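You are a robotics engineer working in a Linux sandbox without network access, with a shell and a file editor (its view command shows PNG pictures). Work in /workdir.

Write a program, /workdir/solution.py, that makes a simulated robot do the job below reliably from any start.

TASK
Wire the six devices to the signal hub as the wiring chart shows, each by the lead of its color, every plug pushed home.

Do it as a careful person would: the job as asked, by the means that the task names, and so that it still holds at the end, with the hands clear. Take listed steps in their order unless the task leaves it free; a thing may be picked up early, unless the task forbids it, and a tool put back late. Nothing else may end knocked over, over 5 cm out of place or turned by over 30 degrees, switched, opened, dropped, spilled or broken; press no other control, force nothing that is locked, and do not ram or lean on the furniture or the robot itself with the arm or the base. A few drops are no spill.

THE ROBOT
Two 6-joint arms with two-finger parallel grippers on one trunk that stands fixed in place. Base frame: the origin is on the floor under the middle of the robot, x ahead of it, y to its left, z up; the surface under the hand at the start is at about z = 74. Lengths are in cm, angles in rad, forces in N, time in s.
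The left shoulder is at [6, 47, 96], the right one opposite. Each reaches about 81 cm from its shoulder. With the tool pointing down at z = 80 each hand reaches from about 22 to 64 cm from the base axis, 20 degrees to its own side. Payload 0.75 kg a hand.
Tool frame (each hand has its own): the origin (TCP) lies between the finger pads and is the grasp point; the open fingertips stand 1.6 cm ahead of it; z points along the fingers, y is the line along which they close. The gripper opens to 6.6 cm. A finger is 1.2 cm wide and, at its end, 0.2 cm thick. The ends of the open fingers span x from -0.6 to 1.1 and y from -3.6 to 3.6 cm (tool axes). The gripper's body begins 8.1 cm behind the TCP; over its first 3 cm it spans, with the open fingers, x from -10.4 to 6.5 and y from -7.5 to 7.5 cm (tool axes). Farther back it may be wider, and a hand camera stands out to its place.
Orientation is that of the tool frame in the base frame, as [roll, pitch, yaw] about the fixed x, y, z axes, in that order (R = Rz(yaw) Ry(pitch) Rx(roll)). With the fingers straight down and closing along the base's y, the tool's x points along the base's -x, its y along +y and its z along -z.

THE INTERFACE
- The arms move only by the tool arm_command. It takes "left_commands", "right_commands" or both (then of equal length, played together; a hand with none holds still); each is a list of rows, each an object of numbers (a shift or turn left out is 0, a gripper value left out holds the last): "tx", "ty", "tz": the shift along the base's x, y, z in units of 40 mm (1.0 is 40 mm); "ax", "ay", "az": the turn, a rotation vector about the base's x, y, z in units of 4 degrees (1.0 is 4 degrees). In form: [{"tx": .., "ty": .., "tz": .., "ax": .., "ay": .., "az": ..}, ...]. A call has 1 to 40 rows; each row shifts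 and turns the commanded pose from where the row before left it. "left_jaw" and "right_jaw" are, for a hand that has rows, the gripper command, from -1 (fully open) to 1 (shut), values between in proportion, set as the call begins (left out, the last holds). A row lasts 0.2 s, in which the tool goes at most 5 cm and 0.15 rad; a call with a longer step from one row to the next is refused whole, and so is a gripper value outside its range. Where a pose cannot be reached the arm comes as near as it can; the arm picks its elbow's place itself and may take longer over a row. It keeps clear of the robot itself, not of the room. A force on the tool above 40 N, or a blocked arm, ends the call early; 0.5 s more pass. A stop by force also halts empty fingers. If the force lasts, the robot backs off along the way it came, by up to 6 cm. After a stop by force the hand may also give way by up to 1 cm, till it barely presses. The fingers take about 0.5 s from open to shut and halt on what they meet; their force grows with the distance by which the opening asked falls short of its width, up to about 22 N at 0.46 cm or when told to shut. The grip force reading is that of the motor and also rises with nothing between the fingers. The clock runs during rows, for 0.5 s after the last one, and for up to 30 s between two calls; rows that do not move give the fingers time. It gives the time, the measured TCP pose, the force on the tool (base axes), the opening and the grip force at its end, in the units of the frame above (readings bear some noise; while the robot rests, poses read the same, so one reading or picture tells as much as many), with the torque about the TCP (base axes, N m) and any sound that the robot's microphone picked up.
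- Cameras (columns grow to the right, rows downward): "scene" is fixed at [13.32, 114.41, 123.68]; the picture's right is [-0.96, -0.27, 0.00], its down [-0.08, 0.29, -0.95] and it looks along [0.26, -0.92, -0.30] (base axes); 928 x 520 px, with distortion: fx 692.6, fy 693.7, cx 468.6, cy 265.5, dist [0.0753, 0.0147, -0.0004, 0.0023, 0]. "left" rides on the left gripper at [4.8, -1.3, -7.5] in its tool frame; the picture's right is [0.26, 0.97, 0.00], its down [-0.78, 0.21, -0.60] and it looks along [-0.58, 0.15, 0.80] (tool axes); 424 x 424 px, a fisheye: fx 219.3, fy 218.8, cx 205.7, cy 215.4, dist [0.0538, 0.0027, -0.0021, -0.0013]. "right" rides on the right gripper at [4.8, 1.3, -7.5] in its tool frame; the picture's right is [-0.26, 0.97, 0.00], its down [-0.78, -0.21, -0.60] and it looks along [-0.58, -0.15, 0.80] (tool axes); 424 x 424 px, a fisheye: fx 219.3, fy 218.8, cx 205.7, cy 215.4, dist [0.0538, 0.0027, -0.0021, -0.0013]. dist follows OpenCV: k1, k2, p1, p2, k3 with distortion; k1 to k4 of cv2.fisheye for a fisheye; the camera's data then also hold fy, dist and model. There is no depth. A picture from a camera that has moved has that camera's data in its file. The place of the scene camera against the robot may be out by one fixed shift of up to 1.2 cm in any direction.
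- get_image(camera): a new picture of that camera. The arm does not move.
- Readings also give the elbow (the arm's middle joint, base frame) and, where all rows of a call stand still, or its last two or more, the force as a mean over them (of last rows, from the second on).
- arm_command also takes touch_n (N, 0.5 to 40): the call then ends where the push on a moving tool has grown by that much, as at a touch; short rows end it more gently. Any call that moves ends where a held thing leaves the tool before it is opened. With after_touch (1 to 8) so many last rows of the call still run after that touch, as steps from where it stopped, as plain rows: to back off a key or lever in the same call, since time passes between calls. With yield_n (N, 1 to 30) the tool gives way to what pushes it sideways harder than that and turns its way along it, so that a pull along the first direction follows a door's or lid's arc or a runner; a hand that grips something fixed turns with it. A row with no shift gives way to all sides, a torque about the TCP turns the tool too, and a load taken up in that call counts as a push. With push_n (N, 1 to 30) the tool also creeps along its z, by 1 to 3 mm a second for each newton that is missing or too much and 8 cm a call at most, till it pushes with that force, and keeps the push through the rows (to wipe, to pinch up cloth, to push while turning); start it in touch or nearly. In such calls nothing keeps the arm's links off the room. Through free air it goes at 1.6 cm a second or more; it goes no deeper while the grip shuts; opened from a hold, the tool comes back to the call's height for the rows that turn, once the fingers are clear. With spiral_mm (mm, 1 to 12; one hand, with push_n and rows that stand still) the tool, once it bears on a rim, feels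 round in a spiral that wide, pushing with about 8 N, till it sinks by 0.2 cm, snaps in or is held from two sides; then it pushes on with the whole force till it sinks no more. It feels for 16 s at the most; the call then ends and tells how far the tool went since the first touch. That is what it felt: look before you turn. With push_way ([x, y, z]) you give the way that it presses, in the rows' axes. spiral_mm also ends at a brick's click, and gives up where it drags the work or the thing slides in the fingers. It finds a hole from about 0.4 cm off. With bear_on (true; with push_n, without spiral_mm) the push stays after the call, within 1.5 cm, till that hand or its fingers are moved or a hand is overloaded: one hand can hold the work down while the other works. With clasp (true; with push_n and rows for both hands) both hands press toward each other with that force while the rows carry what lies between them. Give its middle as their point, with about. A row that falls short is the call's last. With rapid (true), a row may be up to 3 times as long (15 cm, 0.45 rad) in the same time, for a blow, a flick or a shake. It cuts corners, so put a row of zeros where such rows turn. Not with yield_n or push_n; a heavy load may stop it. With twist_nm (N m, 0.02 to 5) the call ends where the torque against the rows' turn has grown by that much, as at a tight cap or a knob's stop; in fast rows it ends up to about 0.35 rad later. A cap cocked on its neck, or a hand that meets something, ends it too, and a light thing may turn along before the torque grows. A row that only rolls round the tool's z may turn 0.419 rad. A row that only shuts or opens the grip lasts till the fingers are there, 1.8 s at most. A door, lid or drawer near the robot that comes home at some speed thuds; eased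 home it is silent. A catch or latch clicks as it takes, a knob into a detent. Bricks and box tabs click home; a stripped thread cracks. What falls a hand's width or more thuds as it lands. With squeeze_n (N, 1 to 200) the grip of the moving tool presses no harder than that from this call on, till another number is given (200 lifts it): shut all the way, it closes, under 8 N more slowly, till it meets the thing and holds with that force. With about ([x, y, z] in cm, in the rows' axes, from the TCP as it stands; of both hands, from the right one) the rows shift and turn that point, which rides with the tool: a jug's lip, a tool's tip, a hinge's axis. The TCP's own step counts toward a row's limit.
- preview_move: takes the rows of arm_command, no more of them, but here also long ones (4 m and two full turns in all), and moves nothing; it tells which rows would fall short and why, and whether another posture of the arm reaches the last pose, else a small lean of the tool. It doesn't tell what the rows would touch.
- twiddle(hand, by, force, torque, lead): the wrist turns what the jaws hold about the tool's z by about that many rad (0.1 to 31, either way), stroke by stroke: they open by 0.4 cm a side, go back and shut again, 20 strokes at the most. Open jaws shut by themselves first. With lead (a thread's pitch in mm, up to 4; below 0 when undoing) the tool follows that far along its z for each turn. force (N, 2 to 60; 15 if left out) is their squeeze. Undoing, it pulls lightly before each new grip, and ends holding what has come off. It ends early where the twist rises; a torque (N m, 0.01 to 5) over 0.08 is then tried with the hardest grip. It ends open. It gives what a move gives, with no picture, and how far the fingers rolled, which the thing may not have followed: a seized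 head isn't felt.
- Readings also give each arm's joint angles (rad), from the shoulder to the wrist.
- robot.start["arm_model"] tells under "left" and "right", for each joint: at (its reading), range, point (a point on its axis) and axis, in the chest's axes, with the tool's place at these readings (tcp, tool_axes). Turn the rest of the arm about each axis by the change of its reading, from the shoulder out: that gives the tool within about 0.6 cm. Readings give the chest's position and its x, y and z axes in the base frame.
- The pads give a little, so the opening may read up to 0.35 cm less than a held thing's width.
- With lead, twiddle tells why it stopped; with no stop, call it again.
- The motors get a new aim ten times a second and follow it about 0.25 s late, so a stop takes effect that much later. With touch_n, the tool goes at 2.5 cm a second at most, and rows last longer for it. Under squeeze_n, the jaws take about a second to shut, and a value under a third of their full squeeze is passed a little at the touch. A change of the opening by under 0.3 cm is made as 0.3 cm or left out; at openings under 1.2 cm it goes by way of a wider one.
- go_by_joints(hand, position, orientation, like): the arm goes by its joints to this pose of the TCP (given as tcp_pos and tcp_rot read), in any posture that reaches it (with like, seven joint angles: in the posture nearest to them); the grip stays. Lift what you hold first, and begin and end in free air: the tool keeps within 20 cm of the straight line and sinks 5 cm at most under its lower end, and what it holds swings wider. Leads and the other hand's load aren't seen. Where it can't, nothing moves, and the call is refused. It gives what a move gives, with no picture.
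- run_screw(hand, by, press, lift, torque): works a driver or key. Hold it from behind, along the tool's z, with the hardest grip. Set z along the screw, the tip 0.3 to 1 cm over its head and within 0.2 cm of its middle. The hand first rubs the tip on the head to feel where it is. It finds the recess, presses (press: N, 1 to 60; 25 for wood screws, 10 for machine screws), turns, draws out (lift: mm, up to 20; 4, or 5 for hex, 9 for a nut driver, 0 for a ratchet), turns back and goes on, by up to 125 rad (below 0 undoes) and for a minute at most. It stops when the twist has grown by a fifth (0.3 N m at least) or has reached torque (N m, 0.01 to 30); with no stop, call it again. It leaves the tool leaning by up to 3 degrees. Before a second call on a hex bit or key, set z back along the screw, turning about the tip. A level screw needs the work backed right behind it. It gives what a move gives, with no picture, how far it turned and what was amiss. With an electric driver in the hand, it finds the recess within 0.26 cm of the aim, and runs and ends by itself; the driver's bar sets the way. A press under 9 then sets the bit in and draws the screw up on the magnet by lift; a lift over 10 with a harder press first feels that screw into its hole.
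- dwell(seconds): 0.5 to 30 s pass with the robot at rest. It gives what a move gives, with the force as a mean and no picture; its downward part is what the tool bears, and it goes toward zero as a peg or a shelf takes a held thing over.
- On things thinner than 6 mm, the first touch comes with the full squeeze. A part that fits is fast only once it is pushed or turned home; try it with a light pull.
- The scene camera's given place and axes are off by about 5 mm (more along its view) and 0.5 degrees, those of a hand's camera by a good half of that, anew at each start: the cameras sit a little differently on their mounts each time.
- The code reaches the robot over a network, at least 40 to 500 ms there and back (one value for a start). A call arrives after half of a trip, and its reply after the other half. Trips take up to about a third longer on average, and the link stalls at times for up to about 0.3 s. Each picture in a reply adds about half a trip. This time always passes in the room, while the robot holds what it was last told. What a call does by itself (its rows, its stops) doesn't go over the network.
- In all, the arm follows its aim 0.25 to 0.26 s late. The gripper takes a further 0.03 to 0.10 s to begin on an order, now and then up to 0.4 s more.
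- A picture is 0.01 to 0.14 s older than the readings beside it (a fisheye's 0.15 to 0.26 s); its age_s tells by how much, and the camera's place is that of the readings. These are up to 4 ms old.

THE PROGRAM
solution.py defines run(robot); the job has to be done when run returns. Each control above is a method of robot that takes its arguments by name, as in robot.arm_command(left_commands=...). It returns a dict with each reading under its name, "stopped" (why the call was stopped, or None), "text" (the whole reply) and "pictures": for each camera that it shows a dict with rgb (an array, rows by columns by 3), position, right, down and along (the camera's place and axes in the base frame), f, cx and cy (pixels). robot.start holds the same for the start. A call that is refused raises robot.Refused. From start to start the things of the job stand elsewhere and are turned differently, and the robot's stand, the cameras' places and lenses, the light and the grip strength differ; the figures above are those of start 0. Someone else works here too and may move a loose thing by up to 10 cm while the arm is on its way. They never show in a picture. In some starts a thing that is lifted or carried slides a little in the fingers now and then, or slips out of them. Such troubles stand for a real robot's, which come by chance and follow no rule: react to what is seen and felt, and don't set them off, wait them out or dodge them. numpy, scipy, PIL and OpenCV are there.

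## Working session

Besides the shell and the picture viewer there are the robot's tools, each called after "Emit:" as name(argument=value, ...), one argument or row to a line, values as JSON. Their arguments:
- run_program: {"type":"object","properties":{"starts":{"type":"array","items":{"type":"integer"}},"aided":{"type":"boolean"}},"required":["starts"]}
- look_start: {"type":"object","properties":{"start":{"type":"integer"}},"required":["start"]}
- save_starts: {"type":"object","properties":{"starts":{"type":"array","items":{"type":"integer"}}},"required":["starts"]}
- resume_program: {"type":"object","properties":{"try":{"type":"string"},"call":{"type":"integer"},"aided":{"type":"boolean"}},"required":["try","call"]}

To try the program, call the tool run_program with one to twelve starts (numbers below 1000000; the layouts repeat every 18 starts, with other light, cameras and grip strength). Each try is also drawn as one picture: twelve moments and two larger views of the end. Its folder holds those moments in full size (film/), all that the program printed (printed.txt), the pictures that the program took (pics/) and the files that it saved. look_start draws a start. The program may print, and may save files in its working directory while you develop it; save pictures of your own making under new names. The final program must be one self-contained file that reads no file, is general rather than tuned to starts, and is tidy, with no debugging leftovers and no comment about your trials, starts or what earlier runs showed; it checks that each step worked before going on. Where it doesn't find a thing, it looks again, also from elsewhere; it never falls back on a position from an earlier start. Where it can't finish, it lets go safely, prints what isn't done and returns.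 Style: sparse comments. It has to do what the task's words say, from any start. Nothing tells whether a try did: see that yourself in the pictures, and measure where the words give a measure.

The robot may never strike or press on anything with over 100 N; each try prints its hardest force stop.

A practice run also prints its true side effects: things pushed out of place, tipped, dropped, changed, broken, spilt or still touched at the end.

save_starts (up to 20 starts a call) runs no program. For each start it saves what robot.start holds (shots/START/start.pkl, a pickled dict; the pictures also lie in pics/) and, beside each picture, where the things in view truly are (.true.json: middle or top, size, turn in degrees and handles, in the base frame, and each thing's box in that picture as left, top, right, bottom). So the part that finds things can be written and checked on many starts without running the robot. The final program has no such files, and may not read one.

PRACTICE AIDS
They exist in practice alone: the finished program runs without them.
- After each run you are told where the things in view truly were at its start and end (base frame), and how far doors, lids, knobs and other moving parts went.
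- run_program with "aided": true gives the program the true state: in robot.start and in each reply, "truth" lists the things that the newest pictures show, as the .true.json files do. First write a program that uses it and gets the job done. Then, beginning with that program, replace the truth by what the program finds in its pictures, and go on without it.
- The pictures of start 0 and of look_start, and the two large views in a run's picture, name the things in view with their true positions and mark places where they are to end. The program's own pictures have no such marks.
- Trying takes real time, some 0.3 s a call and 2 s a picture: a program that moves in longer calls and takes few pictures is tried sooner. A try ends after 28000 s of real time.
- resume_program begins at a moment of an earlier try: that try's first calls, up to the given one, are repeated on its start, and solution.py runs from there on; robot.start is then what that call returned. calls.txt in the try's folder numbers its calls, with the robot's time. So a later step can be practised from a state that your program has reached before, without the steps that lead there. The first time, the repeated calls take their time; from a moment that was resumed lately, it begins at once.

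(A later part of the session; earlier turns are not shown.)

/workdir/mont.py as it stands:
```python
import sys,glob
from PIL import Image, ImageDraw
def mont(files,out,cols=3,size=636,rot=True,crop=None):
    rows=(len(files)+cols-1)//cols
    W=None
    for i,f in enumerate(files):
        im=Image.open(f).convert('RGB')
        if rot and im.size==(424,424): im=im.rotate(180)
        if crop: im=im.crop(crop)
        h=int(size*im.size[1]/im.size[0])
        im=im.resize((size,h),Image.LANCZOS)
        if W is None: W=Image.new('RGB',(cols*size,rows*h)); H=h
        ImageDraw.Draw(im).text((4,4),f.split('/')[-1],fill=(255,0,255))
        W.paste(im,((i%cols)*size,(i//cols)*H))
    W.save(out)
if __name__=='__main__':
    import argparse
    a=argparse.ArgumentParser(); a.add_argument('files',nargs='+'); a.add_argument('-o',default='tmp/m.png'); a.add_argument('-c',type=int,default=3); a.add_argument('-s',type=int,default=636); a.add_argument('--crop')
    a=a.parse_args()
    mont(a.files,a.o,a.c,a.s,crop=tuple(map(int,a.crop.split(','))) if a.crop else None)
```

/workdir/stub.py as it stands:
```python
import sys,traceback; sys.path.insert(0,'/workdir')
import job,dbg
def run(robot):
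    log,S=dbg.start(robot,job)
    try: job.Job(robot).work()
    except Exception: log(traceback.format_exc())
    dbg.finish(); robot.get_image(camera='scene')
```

```bash
cd /workdir; grep -E '^T|====|Error|SURVEY' runs/016_start0/log.txt | sed 's/array//g' | cut -c1-110; P=runs/016_start0/pics; rm -f tmp/m.png; python3 mont.py $(ls $P/*_scene.png | sed -n '2,24p') -c 8 -s 250 --crop 250,0,750,520
```

```text
SURVEY 2 blu(-4,38,-17|1.0) blu(-6,30,-17|1.0) red(-6,22,-26|1.0) red(-10,14,-26|1.0) whi(-6,3,-7|1.0) yel(-14
==== 0 1 -9 -9 0 [-3.8  38.02 -3.76] (0.767944870877505, -0.15707963267948966)
T up [-8. 30. 42.] [(([-10.6,  29.2,   0.3]), 187.0, 8)]
T over [-9. 37. 42.] [(([-13. ,  32.5,   0.8]), 188.0, 8)]
T over [-9. 37. 42.] [(([-13.9,  35.2,   0.5]), 185.0, 4)]
T touch [-9. 37. 36.] [(([-14.7,  36.2,  -2.1]), 187.0, 25)]
T down [-9. 40. 24.] [(([-15.2,  37.5,  -3.5]), 215.0, 79)]
T socket [-5. 47.  1.] [(([-14.1,  37.8,  -3.8]), -55.0, 90)]
T laid [-13.  46.   1.] [(([-11. ,  47.2,  -3.7]), 5.0, 88), (([-14. ,  37.3,  -3.8]), -18.0, 90)]
SURVEY 2 blu(-11,47,4|1.0) blu(-14,37,-18|1.0) red(-6,22,-25|1.0) red(-10,14,-26|1.0) whi(-6,3,-7|1.0) yel(-14
==== 1 1 -2 -13 1 [-11.09  47.31  -3.79] (0.5934119456780721, 0.3141592653589793)
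T up [-8. 37. 42.] [(([-12.4,  35.8,  -0.6]), 184.0, 5)]
T over [-2. 37. 42.] [(([-9.9, 36.2, -0.2]), 179.0, 3)]
T over [-2. 37. 42.] [(([-7.5, 36.1, -0.3]), 181.0, 2)]
T touch [-2. 37. 36.] [(([-8.1, 36.7, -2.2]), 182.0, 26)]
T down [-13.  40.  24.] [(([-9.4, 37. , -3.6]), 256.0, 84)]
T flat [-12.  50.   1.] [(([-9.3, 37.9, -3.8]), -12.0, 90)]
T socket [-5. 47.  1.] [(([-9. , 37.7, -3.8]), -1.0, 90)]
T laid [-13.  46.   2.] [(([-11.1,  47. ,  -3.7]), 8.0, 88), (([-9. , 37.7, -3.8]), -1.0, 90)]
SURVEY 2 blu(-11,47,8|1.0) blu(-9,38,0|1.0) red(-6,22,-25|1.0) red(-10,14,-26|1.0) whi(-6,3,-7|1.0) yel(-14,-1
==== 2 -1 -2 -13 1 [-9.01 37.73 -3.8 ] (0.767944870877505, 0.15707963267948966)
T up [-8. 47. 41.] [(([-12.8,  47.5,   0. ]), 177.0, 12)]
T over [-2. 47. 42.] [(([-10.8,  47.1,   0.8]), 182.0, 5)]
T over [-2. 47. 42.] [(([-8.6, 47.1,  0.6]), 180.0, 8)]
T touch [-2. 47. 36.] [(([-9.4, 46.8, -2.3]), 181.0, 32)]
T down [-13.  44.  24.] [(([-10.8,  45.9,  -3.5]), 83.0, 79)]
T flat [-12.  33.   1.] [(([-10.7,  44.7,  -3.7]), 19.0, 89)]
T socket [-5. 37.  1.] [(([-10.7,  44.8,  -3.7]), 15.0, 88)]
T laid [-13.  37.   2.] [(([-10.5,  44.6,  -3.7]), 24.0, 89), (([-10.8,  36.9,  -3.7]), 17.0, 87)]
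SURVEY 2 blu(-11,45,25|1.0) blu(-11,37,18|0.9) red(-6,22,-26|1.0) red(-10,14,-26|1.0) whi(-6,3,-6|1.0) yel(-14
==== 3 1 -2 -13 0 [-10.63  44.7   -3.82] (0.767944870877505, 0.15707963267948966)
T up [-9. 37. 41.] [(([-17.6,  36.8,   0.2]), 181.0, 6)]
T over [-2. 37. 42.] [(([-11.8,  36.5,   0.6]), 180.0, 4)]
T over [-2. 37. 42.] [(([-8.7, 36.3,  0.3]), 182.0, 9)]
T touch [-2. 37. 36.] [(([-9.4, 36.6, -2.3]), 186.0, 34)]
T down [-13.  40.  24.] [(([-10.8,  37.5,  -3.5]), -85.0, 81)]
T socket [-5. 47.  1.] [(([-10.5,  37.8,  -3.7]), -7.0, 88)]
T laid [-13.  46.   2.] [(([-10.8,  47. ,  -3.6]), 11.0, 86), (([-10.5,  37.8,  -3.7]), -8.0, 88)]
SURVEY 2 blu(-11,47,9|1.0) blu(-11,38,-8|1.0) red(-6,22,-26|1.0) red(-10,14,-26|1.0) whi(-6,3,-7|1.0) yel(-14,
==== 4 -1 -4 -17 1 [-10.52  37.88  -3.76] (0.5934119456780721, 0.3141592653589793)
T up [-9. 47. 42.] [(([-12.8,  47.3,  -0.5]), 178.0, 12)]
T over [-4. 47. 42.] [(([-10.9,  47.2,  -0.1]), 180.0, 7)]
T over [-4. 47. 42.] [(([-9.2, 47.3, -0.1]), 179.0, 10)]
T touch [-4. 47. 36.] [(([-10.3,  47. ,  -2.4]), 180.0, 39)]
T down [-17.  44.  24.] [(([-11.5,  46.2,  -3.6]), 82.0, 86)]
T flat [-12.  33.   1.] [(([-11.3,  45.3,  -3.7]), 16.0, 88)]
T socket [-5. 37.  1.] [(([-11.2,  45.4,  -3.7]), 18.0, 87)]
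T laid [-13.  37.   2.] [(([-11. ,  45.3,  -3.7]), 23.0, 88), (([-10.6,  36.8,  -3.7]), 9.0, 87)]
SURVEY 2 blu(-11,45,23|1.0) blu(-11,37,9|1.0) red(-6,22,-26|1.0) red(-10,14,-26|1.0) whi(-6,3,-6|1.0) yel(-14,
==== 5 1 -4 -4 1 [-11.1   45.47  -3.8 ] (0.767944870877505, 0.15707963267948966)
T up [-9. 37. 41.] [(([-17.3,  36.2,   0.3]), 183.0, 6)]
T over [-4. 37. 42.] [(([-13. ,  36.1,   0.6]), 182.0, 5)]
T over [-4. 37. 42.] [(([-10.5,  36. ,   0.5]), 184.0, 9)]
T touch [-4. 37. 36.] [(([-11.4,  36.3,  -2.3]), 187.0, 32)]
T down [-4. 40. 24.] [(([-12. ,  37.2,  -3.2]), 247.0, 67)]
T flat [-12.  50.   1.] [(([-12.3,  38.3,  -3.7]), -15.0, 88)]
T socket [-5. 47.  1.] [(([-12. ,  37.7,  -3.7]), 0.0, 88)]
T laid [-13.  46.   1.] [(([-10.9,  46.9,  -3.6]), 8.0, 86), (([-11.8,  37.7,  -3.7]), -5.0, 88)]
SURVEY 2 blu(-11,47,6|1.0) blu(-12,38,-5|1.0) red(-6,22,-26|1.0) red(-10,14,-26|1.0) whi(-6,3,-6|1.0) yel(-14,
```

View /workdir/tmp/m.png

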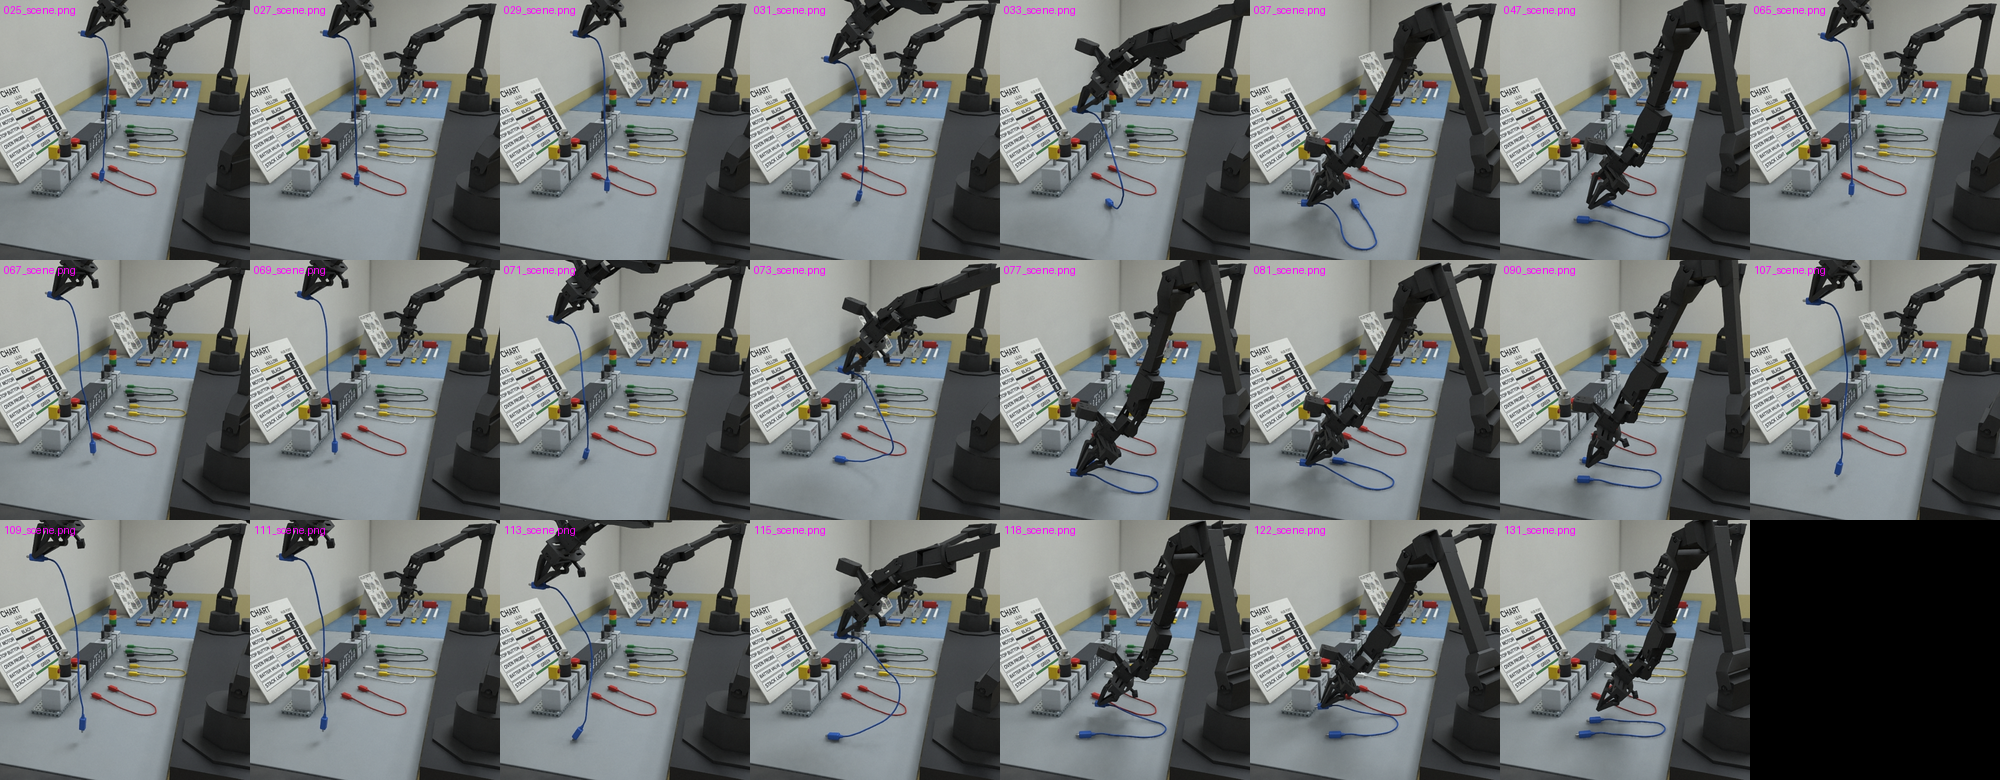

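```bash
cd /workdir && ls && wc -l core.py plugs.py skills.py job.py stub.py dbg.py && cat core.py
```

```text
__pycache__
core.py
dbg.py
e1.py
e2.py
job.py
k1.py
k2.py
k3.py
mont.py
old
pics
plugs.py
rep.sh
runs
shots
skills.py
solution.py
start0
stub.py
sv.py
t1.py
t2.py
t3.py
t4.py
t5.py
tmp
top.py
vw.py
  522 core.py
  195 plugs.py
  302 skills.py
  294 job.py
    7 stub.py
   35 dbg.py
 1355 total
import itertools

import cv2
import numpy as np
from scipy.spatial.transform import Rotation as Rot

# Panel frame: x into the sockets' face, y along the row to the left, z up from the socket row.
SOCKET_Y = np.array([32.5, 24.5, 16.5, 8.5, 5.1, 1.7, -1.7, -5.1, -8.5, -16.5, -24.5, -32.5])
IS_PORT = np.array([0] * 3 + [1] * 6 + [0] * 3)
SOCKETS = np.stack([np.where(IS_PORT, -0.08, -0.16), SOCKET_Y, np.zeros(12)], 1)
RAIL_HOLES = np.array([[-0.025, 1.27 * (i + 0.5), -3.92] for i in range(-28, 28)])
TABLE = -4.475
PANEL_GUESS = np.array([52.0, 0.0, 74.0 - TABLE])
DEG = np.pi / 180
# Tool frame, y measured outward from the pad: three edges of a finger, and its whole outline from the camera.
FINGER_EDGES = np.array([[[0.55, -0.04, 1.54], [-0.12, -0.06, 1.49]], [[-0.12, -0.06, 1.49], [-2.09, 0.48, -4.0]],
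                         [[0.79, 0.25, 1.5], [1.49, 1.66, -1.9]]])
FINGER_HULL = np.array([[0.7, -0.05, 1.6], [-0.15, -0.06, 1.55], [-2.2, 0.45, -4.0], [-2.5, 0.8, -8.0], [1.6, 0.6, -4.0],
                        [0.8, 0.27, 1.55], [1.55, 1.7, -1.9], [1.6, 2.9, -3.0], [1.0, 4.2, -4.0], [1.0, 4.2, -8.0]])
STIFFNESS = np.array([200.0, 170.0, 240.0, 60.0, 60.0, 30.0])
DEAD_BAND = np.array([4.8, 0.28, 8.7, 2.2, 2.0, 5.3]) * 1e-3
WRIST_TO_TCP = 20.0


class Failed(Exception):
    pass


def rotvec(v):
    return cv2.Rodrigues(np.asarray(v, float))[0]


def log_rot(m):
    return Rot.from_matrix(m).as_rotvec()


def level_frame(yaw, pitch=0.0, roll=0.0):
    return rotvec([0, 0, yaw]) @ rotvec([0, pitch, 0]) @ rotvec([roll, 0, 0])


def hand_frame(yaw, tilt, roll=0.0):
    """Tool axes with the fingers down and leaning forward by tilt along the heading yaw."""
    return level_frame(yaw, 0, roll) @ rotvec([0, -tilt, 0]) @ np.diag([-1.0, 1.0, -1.0])


def camera_axes(picture):
    return Rot.from_matrix(np.array([picture['right'], picture['down'], picture['along']]).T).as_matrix()


def wrap(a):
    return (a + np.pi) % (2 * np.pi) - np.pi


def solve(residuals, prior, start=None, rounds=8, scale=2.0):
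    """Robust least squares with a zero-mean prior of the given spreads; gives the fit and its covariance."""
    prior = np.asarray(prior, float)
    x = np.zeros(len(prior)) if start is None else np.array(start, float)
    for _ in range(rounds):
        r = residuals(x)
        jac = np.stack([(residuals(x + 1e-5 * e) - r) / 1e-5 for e in np.eye(len(x))], 1)
        w = 1 / (1 + (r / scale) ** 2)
        info = jac.T @ (jac * w[:, None]) + np.diag(prior ** -2.0)
        step = np.linalg.solve(info, jac.T @ (w * r) + x / prior ** 2)
        x = x - step
        if np.abs(step / prior).max() < 1e-3:
            break
    return x, np.linalg.inv(info)


class View:
    """A fisheye picture with the pose of the tool that carries the camera."""

    def __init__(self, picture, mount, tcp, axes, opening):
        self.rgb = np.asarray(picture['rgb'], np.float32)
        self.gray = self.rgb.mean(2)
        self.focal = np.array([picture['f'], picture['fy']])
        self.centre = np.array([picture['cx'], picture['cy']])
        self.dist = np.asarray(picture['dist'], float)
        self.mount, self.opening = mount, opening
        self.place(tcp, axes)
        self.mask_fingers()

    def place(self, tcp, axes):
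        self.tcp, self.axes = tcp, axes
        self.eye, self.look = tcp + axes @ self.mount[0], axes @ self.mount[1]

    def bend(self, t):
        k = self.dist
        return 1 + t * t * (k[0] + t * t * (k[1] + t * t * (k[2] + t * t * k[3])))

    def project(self, points, nudge=None):
        eye, look = self.eye, self.look
        if nudge is not None:
            turn = rotvec(nudge[3:])
            eye, look = self.tcp + nudge[:3] + turn @ (eye - self.tcp), turn @ look
        c = (np.asarray(points, float) - eye) @ look
        r = np.hypot(c[..., 0], c[..., 1]) + 1e-9
        t = np.minimum(np.arctan2(r, c[..., 2]), 1.6)
        return c[..., :2] * (t * self.bend(t) / r)[..., None] * self.focal + self.centre

    def rays(self, pixels):
        m = (np.asarray(pixels, float) - self.centre) / self.focal
        r = np.hypot(m[..., 0], m[..., 1]) + 1e-9
        t = r
        for _ in range(8):
            t = r / self.bend(t)
        return np.concatenate([m * (np.sin(t) / r)[..., None], np.cos(t)[..., None]], -1) @ self.look.T

    def inside(self, pixels, margin=3):
        size = np.array(self.gray.shape[::-1]) - 1
        return (((pixels > margin) & (pixels < size - margin)).all(-1)
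                & (np.linalg.norm(pixels - self.centre, axis=-1) < 1.13 * self.focal[0] - margin))

    def sample(self, pixels, image=None, mode=cv2.INTER_CUBIC):
        uv = pixels.astype(np.float32)
        return cv2.remap(self.gray if image is None else image, uv[..., 0], uv[..., 1], mode)

    def finger_points(self, points, side):
        return self.tcp + (points * [1, side, 1] + [0, side * self.opening / 2, 0]) @ self.axes.T

    def mask_fingers(self):
        mask = np.zeros(self.gray.shape, np.uint8)
        for side in (-1, 1):
            outline = self.project(self.finger_points(FINGER_HULL, side))
            cv2.fillConvexPoly(mask, cv2.convexHull(outline.round().astype(np.int32)), 1)
        self.fingers = cv2.dilate(mask, np.ones((3, 3)))

    def clear(self, pixels, margin=3):
        u, v = np.moveaxis(np.clip(pixels.round().astype(int), 0, np.array(self.gray.shape[::-1]) - 1), -1, 0)
        return self.inside(pixels, margin) & (self.fingers[v, u] == 0)

    def nudge(self, v):
        self.place(self.tcp + v[:3], rotvec(v[3:]) @ self.axes)


def find_edges(view, image, points, normals, reach):
    """For each outline point the nearby step down (in colour, any step) across it: pixel, direction, height."""
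    pixels = view.project(points)
    way = view.project(points + 0.02 * normals) - pixels
    way /= np.linalg.norm(way, axis=1, keepdims=True)
    along = np.stack([-way[:, 1], way[:, 0]], 1)
    steps = np.arange(-reach - 1.5, reach + 1.6, 0.5)
    lines = pixels[:, None] + steps[None, :, None] * way[:, None]
    profile = np.mean([view.sample(lines + s * along[:, None], image) for s in (-1, 0, 1)], 0)
    drop = profile[:, :-4] - profile[:, 4:]
    if drop.ndim == 3:
        drop = np.linalg.norm(drop, axis=2)
    steps = steps[2:-2]
    peak = (drop[:, 1:-1] >= drop[:, :-2]) & (drop[:, 1:-1] >= drop[:, 2:])
    best = np.argmax(peak * drop[:, 1:-1] * np.exp(-0.5 * (steps[1:-1] / reach) ** 2), 1) + 1
    rows = np.arange(len(points))
    a, b, c = drop[rows, best - 1], drop[rows, best], drop[rows, best + 1]
    offset = steps[best] + 0.5 * np.clip((a - c) / (2 * (a - 2 * b + c) - 1e-6), -1, 1)
    return pixels + offset[:, None] * way, way, b * peak[rows, best - 1] * view.inside(pixels)


def fit_mount(view):
    """The camera's true place on the gripper, from where it sees the fingers' edges."""
    spans = [(a, b, np.linspace(0.1, 0.9, n)[:, None]) for (a, b), n in zip(FINGER_EDGES, (5, 14, 14))]
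    points, ahead, inner = (np.vstack([view.finger_points(p, side) for side in (-1, 1)]) for p in (
        np.vstack([a + t * (b - a) for a, b, t in spans]), np.vstack([b + 0 * t for a, b, t in spans]),
        np.tile([0, 0.9, -1], (33, 1))))
    image, start, fits = -60 * np.log(view.gray + 15), (view.tcp, view.axes), []
    for guess in (0, -0.6, 0.6):
        x = np.r_[guess * view.look[:, 2], 0, 0, 0]
        for reach in (12, 8, 5, 3, 2, 1.5):
            view.nudge(x)
            normals = np.cross(ahead - points, points - view.eye)
            normals *= np.sign(((points - inner) * normals).sum(1))[:, None] / np.linalg.norm(normals, axis=1)[:, None]
            edges, way, height = find_edges(view, image, points, normals, reach)
            view.place(*start)
            weight = np.clip(height / 15, 0, 1)
            x, _ = solve(lambda v: ((view.project(points, v) - edges) * way).sum(1) * weight / (0.2 * reach),
                         [0.3] * 3 + [0.004] * 3, x, rounds=4, scale=1)
        fits.append((np.mean((np.abs(((view.project(points, x) - edges) * way).sum(1)) < 0.5) & (weight > 0.3)), x))
    share, x = max(fits, key=lambda f: f[0])
    view.nudge(x)
    mount = start[1].T @ (view.eye - start[0]), start[1].T @ view.look
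    view.place(*start)
    return mount, share


def face_grid(centre, half_y, half_z, per_cm):
    ny, nz = int(round(half_y * per_cm)), int(round(half_z * per_cm))
    z, y = np.meshgrid(-np.arange(-nz, nz + 1) / per_cm, -np.arange(-ny, ny + 1) / per_cm, indexing='ij')
    return np.stack([np.zeros_like(y), y, z], -1) + centre


def disc_template(radii, shades, per_cm):
    n = int(np.ceil(radii[-1] * per_cm))
    r = np.hypot(*np.mgrid[-n:n + 1, -n:n + 1]) / per_cm
    t = np.full_like(r, shades[-1])
    for radius, shade in list(zip(radii, shades))[-2::-1]:
        w = np.clip((radius - r) * per_cm / 1.5 + 0.5, 0, 1)
        t = t * (1 - w) + shade * w
    return t.astype(np.float32)


PER_CM = 16
DOT = disc_template([0.3, 0.9], [0, 1], PER_CM)
RING = disc_template([0.3, 0.78, 1.1], [0, 1, 0.2], PER_CM)
EYE = disc_template([0.3, 0.55], [0, 1], PER_CM)
HOLE = disc_template([0.2, 0.42], [0, 1], PER_CM)


def find_marks(view, template, centre, half_y, half_z, least, contrast):
    """Places on the panel's face near centre that look like the template: rows of y, z, likeness."""
    half = template.shape[0] // 2 / PER_CM
    pixels = view.project(face_grid(centre, half_y + half, half_z + half, PER_CM))
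    image = view.sample(pixels)
    like = cv2.matchTemplate(image, template, cv2.TM_CCOEFF_NORMED)
    flat = template - template.mean()
    depth = cv2.matchTemplate(image, flat / (flat ** 2).sum(), cv2.TM_CCORR)
    unseen = cv2.matchTemplate((~view.clear(pixels)).astype(np.float32), np.ones_like(template), cv2.TM_CCORR)
    peak = (like == cv2.dilate(like, np.ones((7, 7)))) & (like > least) & (depth > contrast) & (unseen < 0.5)
    found = []
    for i, j in np.argwhere(peak[1:-1, 1:-1]) + 1:
        di, dj = [(a - c) / (2 * (a - 2 * like[i, j] + c) - 1e-9)
                  for a, c in ((like[i - 1, j], like[i + 1, j]), (like[i, j - 1], like[i, j + 1]))]
        found.append([centre[1] - (j + dj - like.shape[1] // 2) / PER_CM,
                      centre[2] - (i + di - like.shape[0] // 2) / PER_CM, like[i, j]])
    return np.array(found).reshape(-1, 3)


def match_row(marks):
    """The largest set of marks (y, z, likeness, is a port) that fits the socket row: {socket: mark}."""
    best, best_score = {}, 0
    for a, b in itertools.combinations(range(len(marks)), 2):
        dy, dz = marks[a, :2] - marks[b, :2]
        if abs(dy) < 2.2 or abs(dz / dy) > 0.4:
            continue
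        for i, j in itertools.chain(zip(range(11), range(1, 12)), zip(range(1, 12), range(11))):
            if (IS_PORT[i] != marks[a, 3] or IS_PORT[j] != marks[b, 3] or abs(marks[a, 0] - SOCKET_Y[i]) > 18
                    or not 0.6 < dy / (SOCKET_Y[i] - SOCKET_Y[j]) < 1.6):
                continue
            row = {i: a, j: b}
            for n in sorted(set(range(12)) - {i, j}, key=lambda n: abs(SOCKET_Y[n] - SOCKET_Y[i])):
                near = sorted(row, key=lambda m: abs(SOCKET_Y[m] - SOCKET_Y[n]))[:3]
                y = np.polyval(np.polyfit(SOCKET_Y[near], marks[[row[m] for m in near], 0], 1), SOCKET_Y[n])
                z = np.polyval(np.polyfit(*marks[list(row.values()), :2].T, 1), y)
                gap = abs(SOCKET_Y[near[0]] - SOCKET_Y[n])
                miss = np.hypot((marks[:, 0] - y) / (0.3 + 0.2 * gap), (marks[:, 1] - z) / (0.2 + 0.03 * gap))
                miss[marks[:, 3] != IS_PORT[n]] = 9
                if miss.min() < 1 and miss.argmin() not in row.values():
                    row[n] = miss.argmin()
            if len(row) > best_score:
                best, best_score = row, len(row)
    return best


def first_fix(view):
    """Finds the socket row anywhere ahead; gives the nudge that brings the view's pose onto the panel frame."""
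    marks = np.vstack([np.c_[m, np.full(len(m), kind)] for kind, m in enumerate(
        find_marks(view, t, np.zeros(3), 50, 11, 0.68, 25) for t in (DOT, RING))])
    row = match_row(marks)
    if len(row) < 7 or len(set(IS_PORT[list(row)])) < 2:
        return None
    points = SOCKETS[list(row)]
    pixels = view.project(np.c_[np.zeros(len(row)), marks[list(row.values()), :2]])
    x, _ = solve(lambda v: (view.project(points, v) - pixels).ravel() / 0.3, [8, 8, 0.6, 0.15, 0.15, 0.15], rounds=25)
    return x if np.median(np.linalg.norm(view.project(points, x) - pixels, axis=1)) < 0.6 else None


def panel_fix(view, prior, empty):
    """The nudge that fits the view to the empty sockets and the rail's holes, the surest marks first."""
    marks = [(i, SOCKETS[i], RING if IS_PORT[i] else DOT, 0.75, 25, 0.2) for i in empty]
    marks += [(-1, p, HOLE, 0.68, 12, 0.4) for p in RAIL_HOLES]
    marks = [m for m in marks if np.linalg.norm(m[1] - view.eye) < (33 if m[0] < 0 else 45)
             and abs(m[1][1] - view.eye[1]) < -2.2 * view.eye[0] and view.clear(view.project(m[1]), 0)]
    start, root = (view.tcp, view.axes), np.linalg.cholesky(prior)
    x, cov, seen = np.zeros(6), prior, []

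    def window(point):
        sight = point - view.eye
        on_face = ((np.eye(3) - np.outer(sight / sight[0], [1, 0, 0]))[1:]
                   @ np.c_[np.eye(3), np.cross(np.eye(3), point - view.tcp).T])
        return 2.5 * np.sqrt(np.diag(on_face @ cov @ on_face.T)) + 0.15

    while marks:
        doubt = np.array([window(m[1])[0] / (0.8 if m[3] <= 0.7 else 3.0) for m in marks])
        if doubt.min() > 1:
            break
        now = doubt <= max(0.6, np.sort(doubt)[:3].max() * (doubt.min() > 0.6))
        for n in np.flatnonzero(now):
            index, point, template, least, contrast, noise = marks[n]
            size = window(point)
            wide = index >= 0 and size.max() >= 0.7
            found = find_marks(view, template if wide or index < 0 else EYE, point, *size, least, contrast)
            if len(found):
                cost = (((found[:, :2] - point[1:]) / size) ** 2).sum(1) - 5 * found[:, 2]
                seen.append((index, point, view.project(np.r_[point[0], found[cost.argmin(), :2]]), noise))
            elif wide and least > 0.7:
                marks[n], now[n] = (index, point, template, 0.7, contrast, noise), False
        marks = list(itertools.compress(marks, ~now))
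        if seen:
            points, pixels, noise = (np.array([s[k] for s in seen]) for k in (1, 2, 3))
            view.place(*start)
            x, cov = solve(lambda v: ((view.project(points, root @ v) - pixels) / noise[:, None]).ravel(), np.ones(6), x)
            cov = root @ cov @ root.T
            view.nudge(root @ x)
    good = [s[0] for s in seen if np.linalg.norm(view.project(s[1]) - s[2]) < 3 * s[3]]
    view.place(*start)
    sockets = [i for i in good if i >= 0]
    return dict(sockets=sockets, holes=len(good) - len(sockets), cov=cov, nudge=root @ x, surprise=np.linalg.norm(x),
                sound=len(good) + 3 * len(sockets) >= 7 and len(good) > 0.6 * len(seen))


class Chain:
    """Kinematics of one arm in the base frame."""

    def __init__(self, model, chest):
        self.used = [i for i, (low, high) in enumerate(model['range']) if high > low]
        self.at, self.range = np.array(model['at'])[self.used], np.array(model['range'])[self.used]
        self.points = np.array(model['point'])[self.used] + chest
        self.axes = np.array(model['axis'])[self.used]
        self.axes /= np.linalg.norm(self.axes, axis=1, keepdims=True)
        self.tcp = np.array(model['tcp']) + chest
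        self.tool = Rot.from_matrix(np.array(model['tool_axes']).T).as_matrix()

    def forward(self, q):
        turn, shift, axes, points = np.eye(3), np.zeros(3), [], []
        for axis, point, angle in zip(self.axes, self.points, q - self.at):
            axes.append(turn @ axis)
            points.append(turn @ point + shift)
            step = rotvec(axis * angle)
            turn, shift = turn @ step, shift + turn @ (point - step @ point)
        tcp, axes = turn @ self.tcp + shift, np.array(axes)
        return tcp, turn @ self.tool, np.vstack([np.cross(axes, tcp - np.array(points)).T, axes.T])

    def inverse(self, tcp, tool, q):
        weight = np.array([1, 1, 1, 20, 20, 20])
        for _ in range(40):
            p, r, jac = self.forward(q)
            miss = np.r_[tcp - p, log_rot(tool @ r.T)] * weight
            if np.linalg.norm(miss) < 3e-3:
                break
            jac = jac * weight[:, None]
            step = np.linalg.solve(jac.T @ jac + 0.05 * np.eye(6), jac.T @ miss)
            q = q + step * min(1, 0.5 / np.abs(step).max())
            q[2] = max(q[2], 0.45)
        return q, np.linalg.norm(miss)


def eased(length, speed):
    """Shares of a way that slow down at its end, so that the soft joints do not swing past."""
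    pieces = [0.25]
    while sum(pieces) < length:
        pieces.append(min(2 * pieces[-1], speed))
    return np.cumsum(pieces[::-1]) / sum(pieces)


class Arm:
    """One arm, posed in the panel frame.

    A Kalman filter holds what the readings lack: the joints' offsets, the panel's shift and turn, and a local rest.
    """
    LOCAL = np.array([0.1] * 3 + [0.3 * DEG] * 3)

    def __init__(self, robot, side):
        start = robot.start
        self.robot, self.side, self.sign = robot, side, 1 if side == 'left' else -1
        self.chain = Chain(start['arm_model'][side], np.array(start['chest position']))
        self.state = np.zeros(18)
        self.cov = np.diag(np.r_[np.array([1, 0.5, 0.7, 3.5, 2.5, 2.5]) * DEG, 8, 8, 0.35, 0.003, 0.003, 0.05,
                                 self.LOCAL] ** 2)
        self.lead, self.heard = np.zeros(6), ''
        self.read(start)
        picture = start['pictures'][side]
        self.given_mount = (self.read_axes.T @ (picture['position'] - self.read_tcp),
                            self.read_axes.T @ camera_axes(picture))
        self.mount, self.mount_share = fit_mount(View(picture, self.given_mount, np.zeros(3), np.eye(3), self.opening))

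    def read(self, reply):
        self.q = np.array(reply[self.side + '_joint angles'])[self.chain.used]
        self.opening = reply[self.side + '_opening']
        self.force = np.array(reply[self.side + '_force'])
        self.heard += reply.get('heard') or ''
        self.note(np.array(reply[self.side + '_tcp_pos']), Rot.from_euler('xyz', reply[self.side + '_tcp_rot']).as_matrix())

    def note(self, read_tcp, read_axes):
        self.read_tcp, self.read_axes = read_tcp, read_axes
        p, r, _ = self.chain.forward(self.q)
        self.mismatch = read_tcp - p - PANEL_GUESS, read_axes @ r.T

    def pose(self, q=None):
        p, r, _ = self.chain.forward((self.q if q is None else q) + self.state[:6])
        turn = rotvec(self.state[9:12])
        return (turn @ (p + self.mismatch[0] + self.state[6:9]) + self.state[12:15],
                rotvec(self.state[15:]) @ turn @ self.mismatch[1] @ r)

    def joints_for(self, tcp, axes):
        """Joint angles for a pose, always with the wrist bent to the same side; None where it is out of reach."""
        turn = rotvec(self.state[9:12])
        p = turn.T @ (tcp - self.state[12:15]) - self.state[6:9] - self.mismatch[0]
        r = self.mismatch[1].T @ turn.T @ rotvec(-self.state[15:]) @ axes
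        q, miss = self.chain.inverse(p, r, self.q + self.state[:6])
        if q[4] < self.state[4]:
            q[3:] = q[3:] * [1, -1, 1] + [np.pi, 0, np.pi]
        q = np.r_[q[:3], wrap(q[3:])] - self.state[:6]
        return q if miss < 0.3 else None

    def ease(self, poses):
        """How far these neighbouring poses keep from the joints' limits and from a straight wrist."""
        joints = [self.joints_for(*pose) for pose in poses]
        if any(q is None for q in joints):
            return -1
        joints = np.array(joints)
        room = np.minimum(joints - self.chain.range[:, 0], self.chain.range[:, 1] - joints)
        return min(room[:, 3::2].min(), 4 * room.min(), joints[:, 4].min(), 1.5 - np.ptp(joints[:, 3::2], axis=0).max())

    def look(self):
        picture = self.robot.get_image(camera=self.side)['pictures'][self.side]
        axes = camera_axes(picture) @ self.given_mount[1].T
        self.note(picture['position'] - axes @ self.given_mount[0], axes)
        return View(picture, self.mount, *self.pose(), self.opening)

    def sensitivity(self):
        panel = np.eye(6)
        panel[:3, 3:] = np.cross(np.eye(3), self.pose()[0]).T
        return np.c_[self.chain.forward(self.q + self.state[:6])[2], panel, np.eye(6)]

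    def learn(self, view, nudge, cov):
        """Takes in a fix of the view's pose, and moves the view there."""
        h = self.sensitivity()
        prior = h @ self.cov @ h.T
        gain = self.cov @ h.T @ np.linalg.inv(prior)
        view.nudge(nudge)
        for _ in range(4):
            tcp, axes = self.pose()
            self.state += gain @ np.r_[view.tcp - tcp, log_rot(view.axes @ axes.T)]
        rest = np.eye(18) - gain @ h
        self.cov = rest @ self.cov @ rest.T + gain @ cov @ gain.T

    def see(self, empty, view=None):
        view, h = view or self.look(), self.sensitivity()
        view.fix = panel_fix(view, h @ self.cov @ h.T, empty)
        if view.fix['sound']:
            self.learn(view, view.fix['nudge'], view.fix['cov'])
        return view

    def moved(self, reply):
        before = self.q
        self.read(reply)
        keep = np.exp(-np.linalg.norm((self.q - before) * [3, 3, 3, 1, 1, 1]) - 0.02)
        fade = np.r_[np.ones(12), np.full(6, keep)]
        self.state *= fade
        self.cov = self.cov * np.outer(fade, fade) + np.diag(np.r_[np.zeros(12), (1 - keep ** 2) * self.LOCAL ** 2])
        if reply['stopped']:
            self.lead = np.zeros(6)
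        return reply

    def command(self, rows, opening=None, **options):
        if opening is not None:
            options[self.side + '_jaw'] = float(np.clip(1 - opening / 3.3, -1, 1))
        return self.moved(self.robot.arm_command(**{self.side + '_commands': rows}, **options))

    def go_by_joints(self, q):
        tcp, axes, _ = self.chain.forward(q)
        like = np.zeros(7)
        like[self.chain.used] = q
        self.lead = np.zeros(6)
        try:
            return self.moved(self.robot.go_by_joints(
                hand=self.side, position=(tcp + self.mismatch[0] + PANEL_GUESS).tolist(), like=like.tolist(),
                orientation=Rot.from_matrix(self.mismatch[1] @ axes).as_euler('xyz').tolist()))
        except self.robot.Refused as refusal:
            raise Failed(str(refusal)) from None

    def way(self, q0, q1, shares):
        """Joint angles along a straight line of the TCP; the wrist turns evenly and stays bent while it swings."""
        p0, p1 = self.chain.forward(q0)[0], self.chain.forward(q1)[0]
        for share in shares:
            q = q0 + share * (q1 - q0)
            q[4] += max(min(0.45, 0.4 * abs(q1[3] - q0[3])) - q[4], 0) * abs(np.sin(np.pi * share)) ** 0.5
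            for _ in range(3):
                p, _, jac = self.chain.forward(q)
                jac = jac[:3, :3]
                q[:3] += np.linalg.solve(jac.T @ jac + 4 * np.eye(3), jac.T @ (p0 + share * (p1 - p0) - p))
            yield q

    def move(self, tcp, axes, **options):
        q = self.joints_for(tcp, axes)
        if q is None:
            raise Failed('out of reach')
        if self.q[4] < 0.03 and np.abs(q - self.q).max() > 1:
            self.go_by_joints(np.r_[self.q[:3], q[3], 0.4, self.q[5] + self.q[3] - q[3]])
        return self.follow(q, **options)

    def follow(self, q1, speed=3.0, force=None, **options):
        """Goes to joint angles, leading each joint by its friction and by what the wanted force bends it."""
        q0 = self.q
        (p0, r0, _), (p1, r1, jac) = self.chain.forward(q0), self.chain.forward(q1)
        length = max(np.linalg.norm(p1 - p0), speed / 0.1 * np.linalg.norm(log_rot(r1 @ r0.T)),
                     speed / 0.16 * np.abs(q1 - q0).max(), 0.3 * (force is not None))
        far = np.linalg.norm(p1 - p0) > 4 or np.abs(q1 - q0).max() > 0.5
        shares = eased(length, speed)
        path = [q0] + list(self.way(q0, q1, shares))
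        rates = q1 - (path[-min(4, len(path))] if far else q0)
        band = DEAD_BAND.copy()
        band[1] *= np.linalg.norm((p1 - WRIST_TO_TCP * r1[:, 2] - self.chain.points[1])[:2])
        lead = np.where(np.abs(rates) > 5e-4, np.sign(rates) * band, np.clip(self.lead, -band, band))
        if force is not None:
            lead = lead + jac[:3].T @ force / 100 / STIFFNESS
        aims = [self.chain.forward(q + self.lead + s * (lead - self.lead))[:2] for q, s in zip(path, np.r_[0, shares])]
        rows = []
        for (pa, ra), (pb, rb) in zip(aims, aims[1:]):
            step = np.r_[(pb - pa) / 4, log_rot(rb @ ra.T) / DEG / 4]
            count = int(max(np.linalg.norm(step[:3]) / 1.2, np.linalg.norm(step[3:]) / 2.1)) + 1
            rows += [dict(zip(('tx', 'ty', 'tz', 'ax', 'ay', 'az'), map(float, step / count)))] * count
        for first in range(0, len(rows), 40):
            reply = self.command(rows[first:first + 40], **options)
            if reply['stopped']:
                return reply
        short = q1 - self.q
        if np.linalg.norm((jac @ short) * [1, 1, 1, 15, 15, 15]) > 2.8 or np.abs(short).max() > 0.4:
            self.lead = np.zeros(6)
        elif force is None:
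            doubt = np.where(np.abs(self.q - q0) > 2e-3, 1.0 if far else 0.6, 0.0)
            self.lead = lead + short - doubt * np.clip(short, *np.array([-1, 1]) * (0.03 if far else 0.006))
        else:
            self.lead = lead + short
        return reply
```

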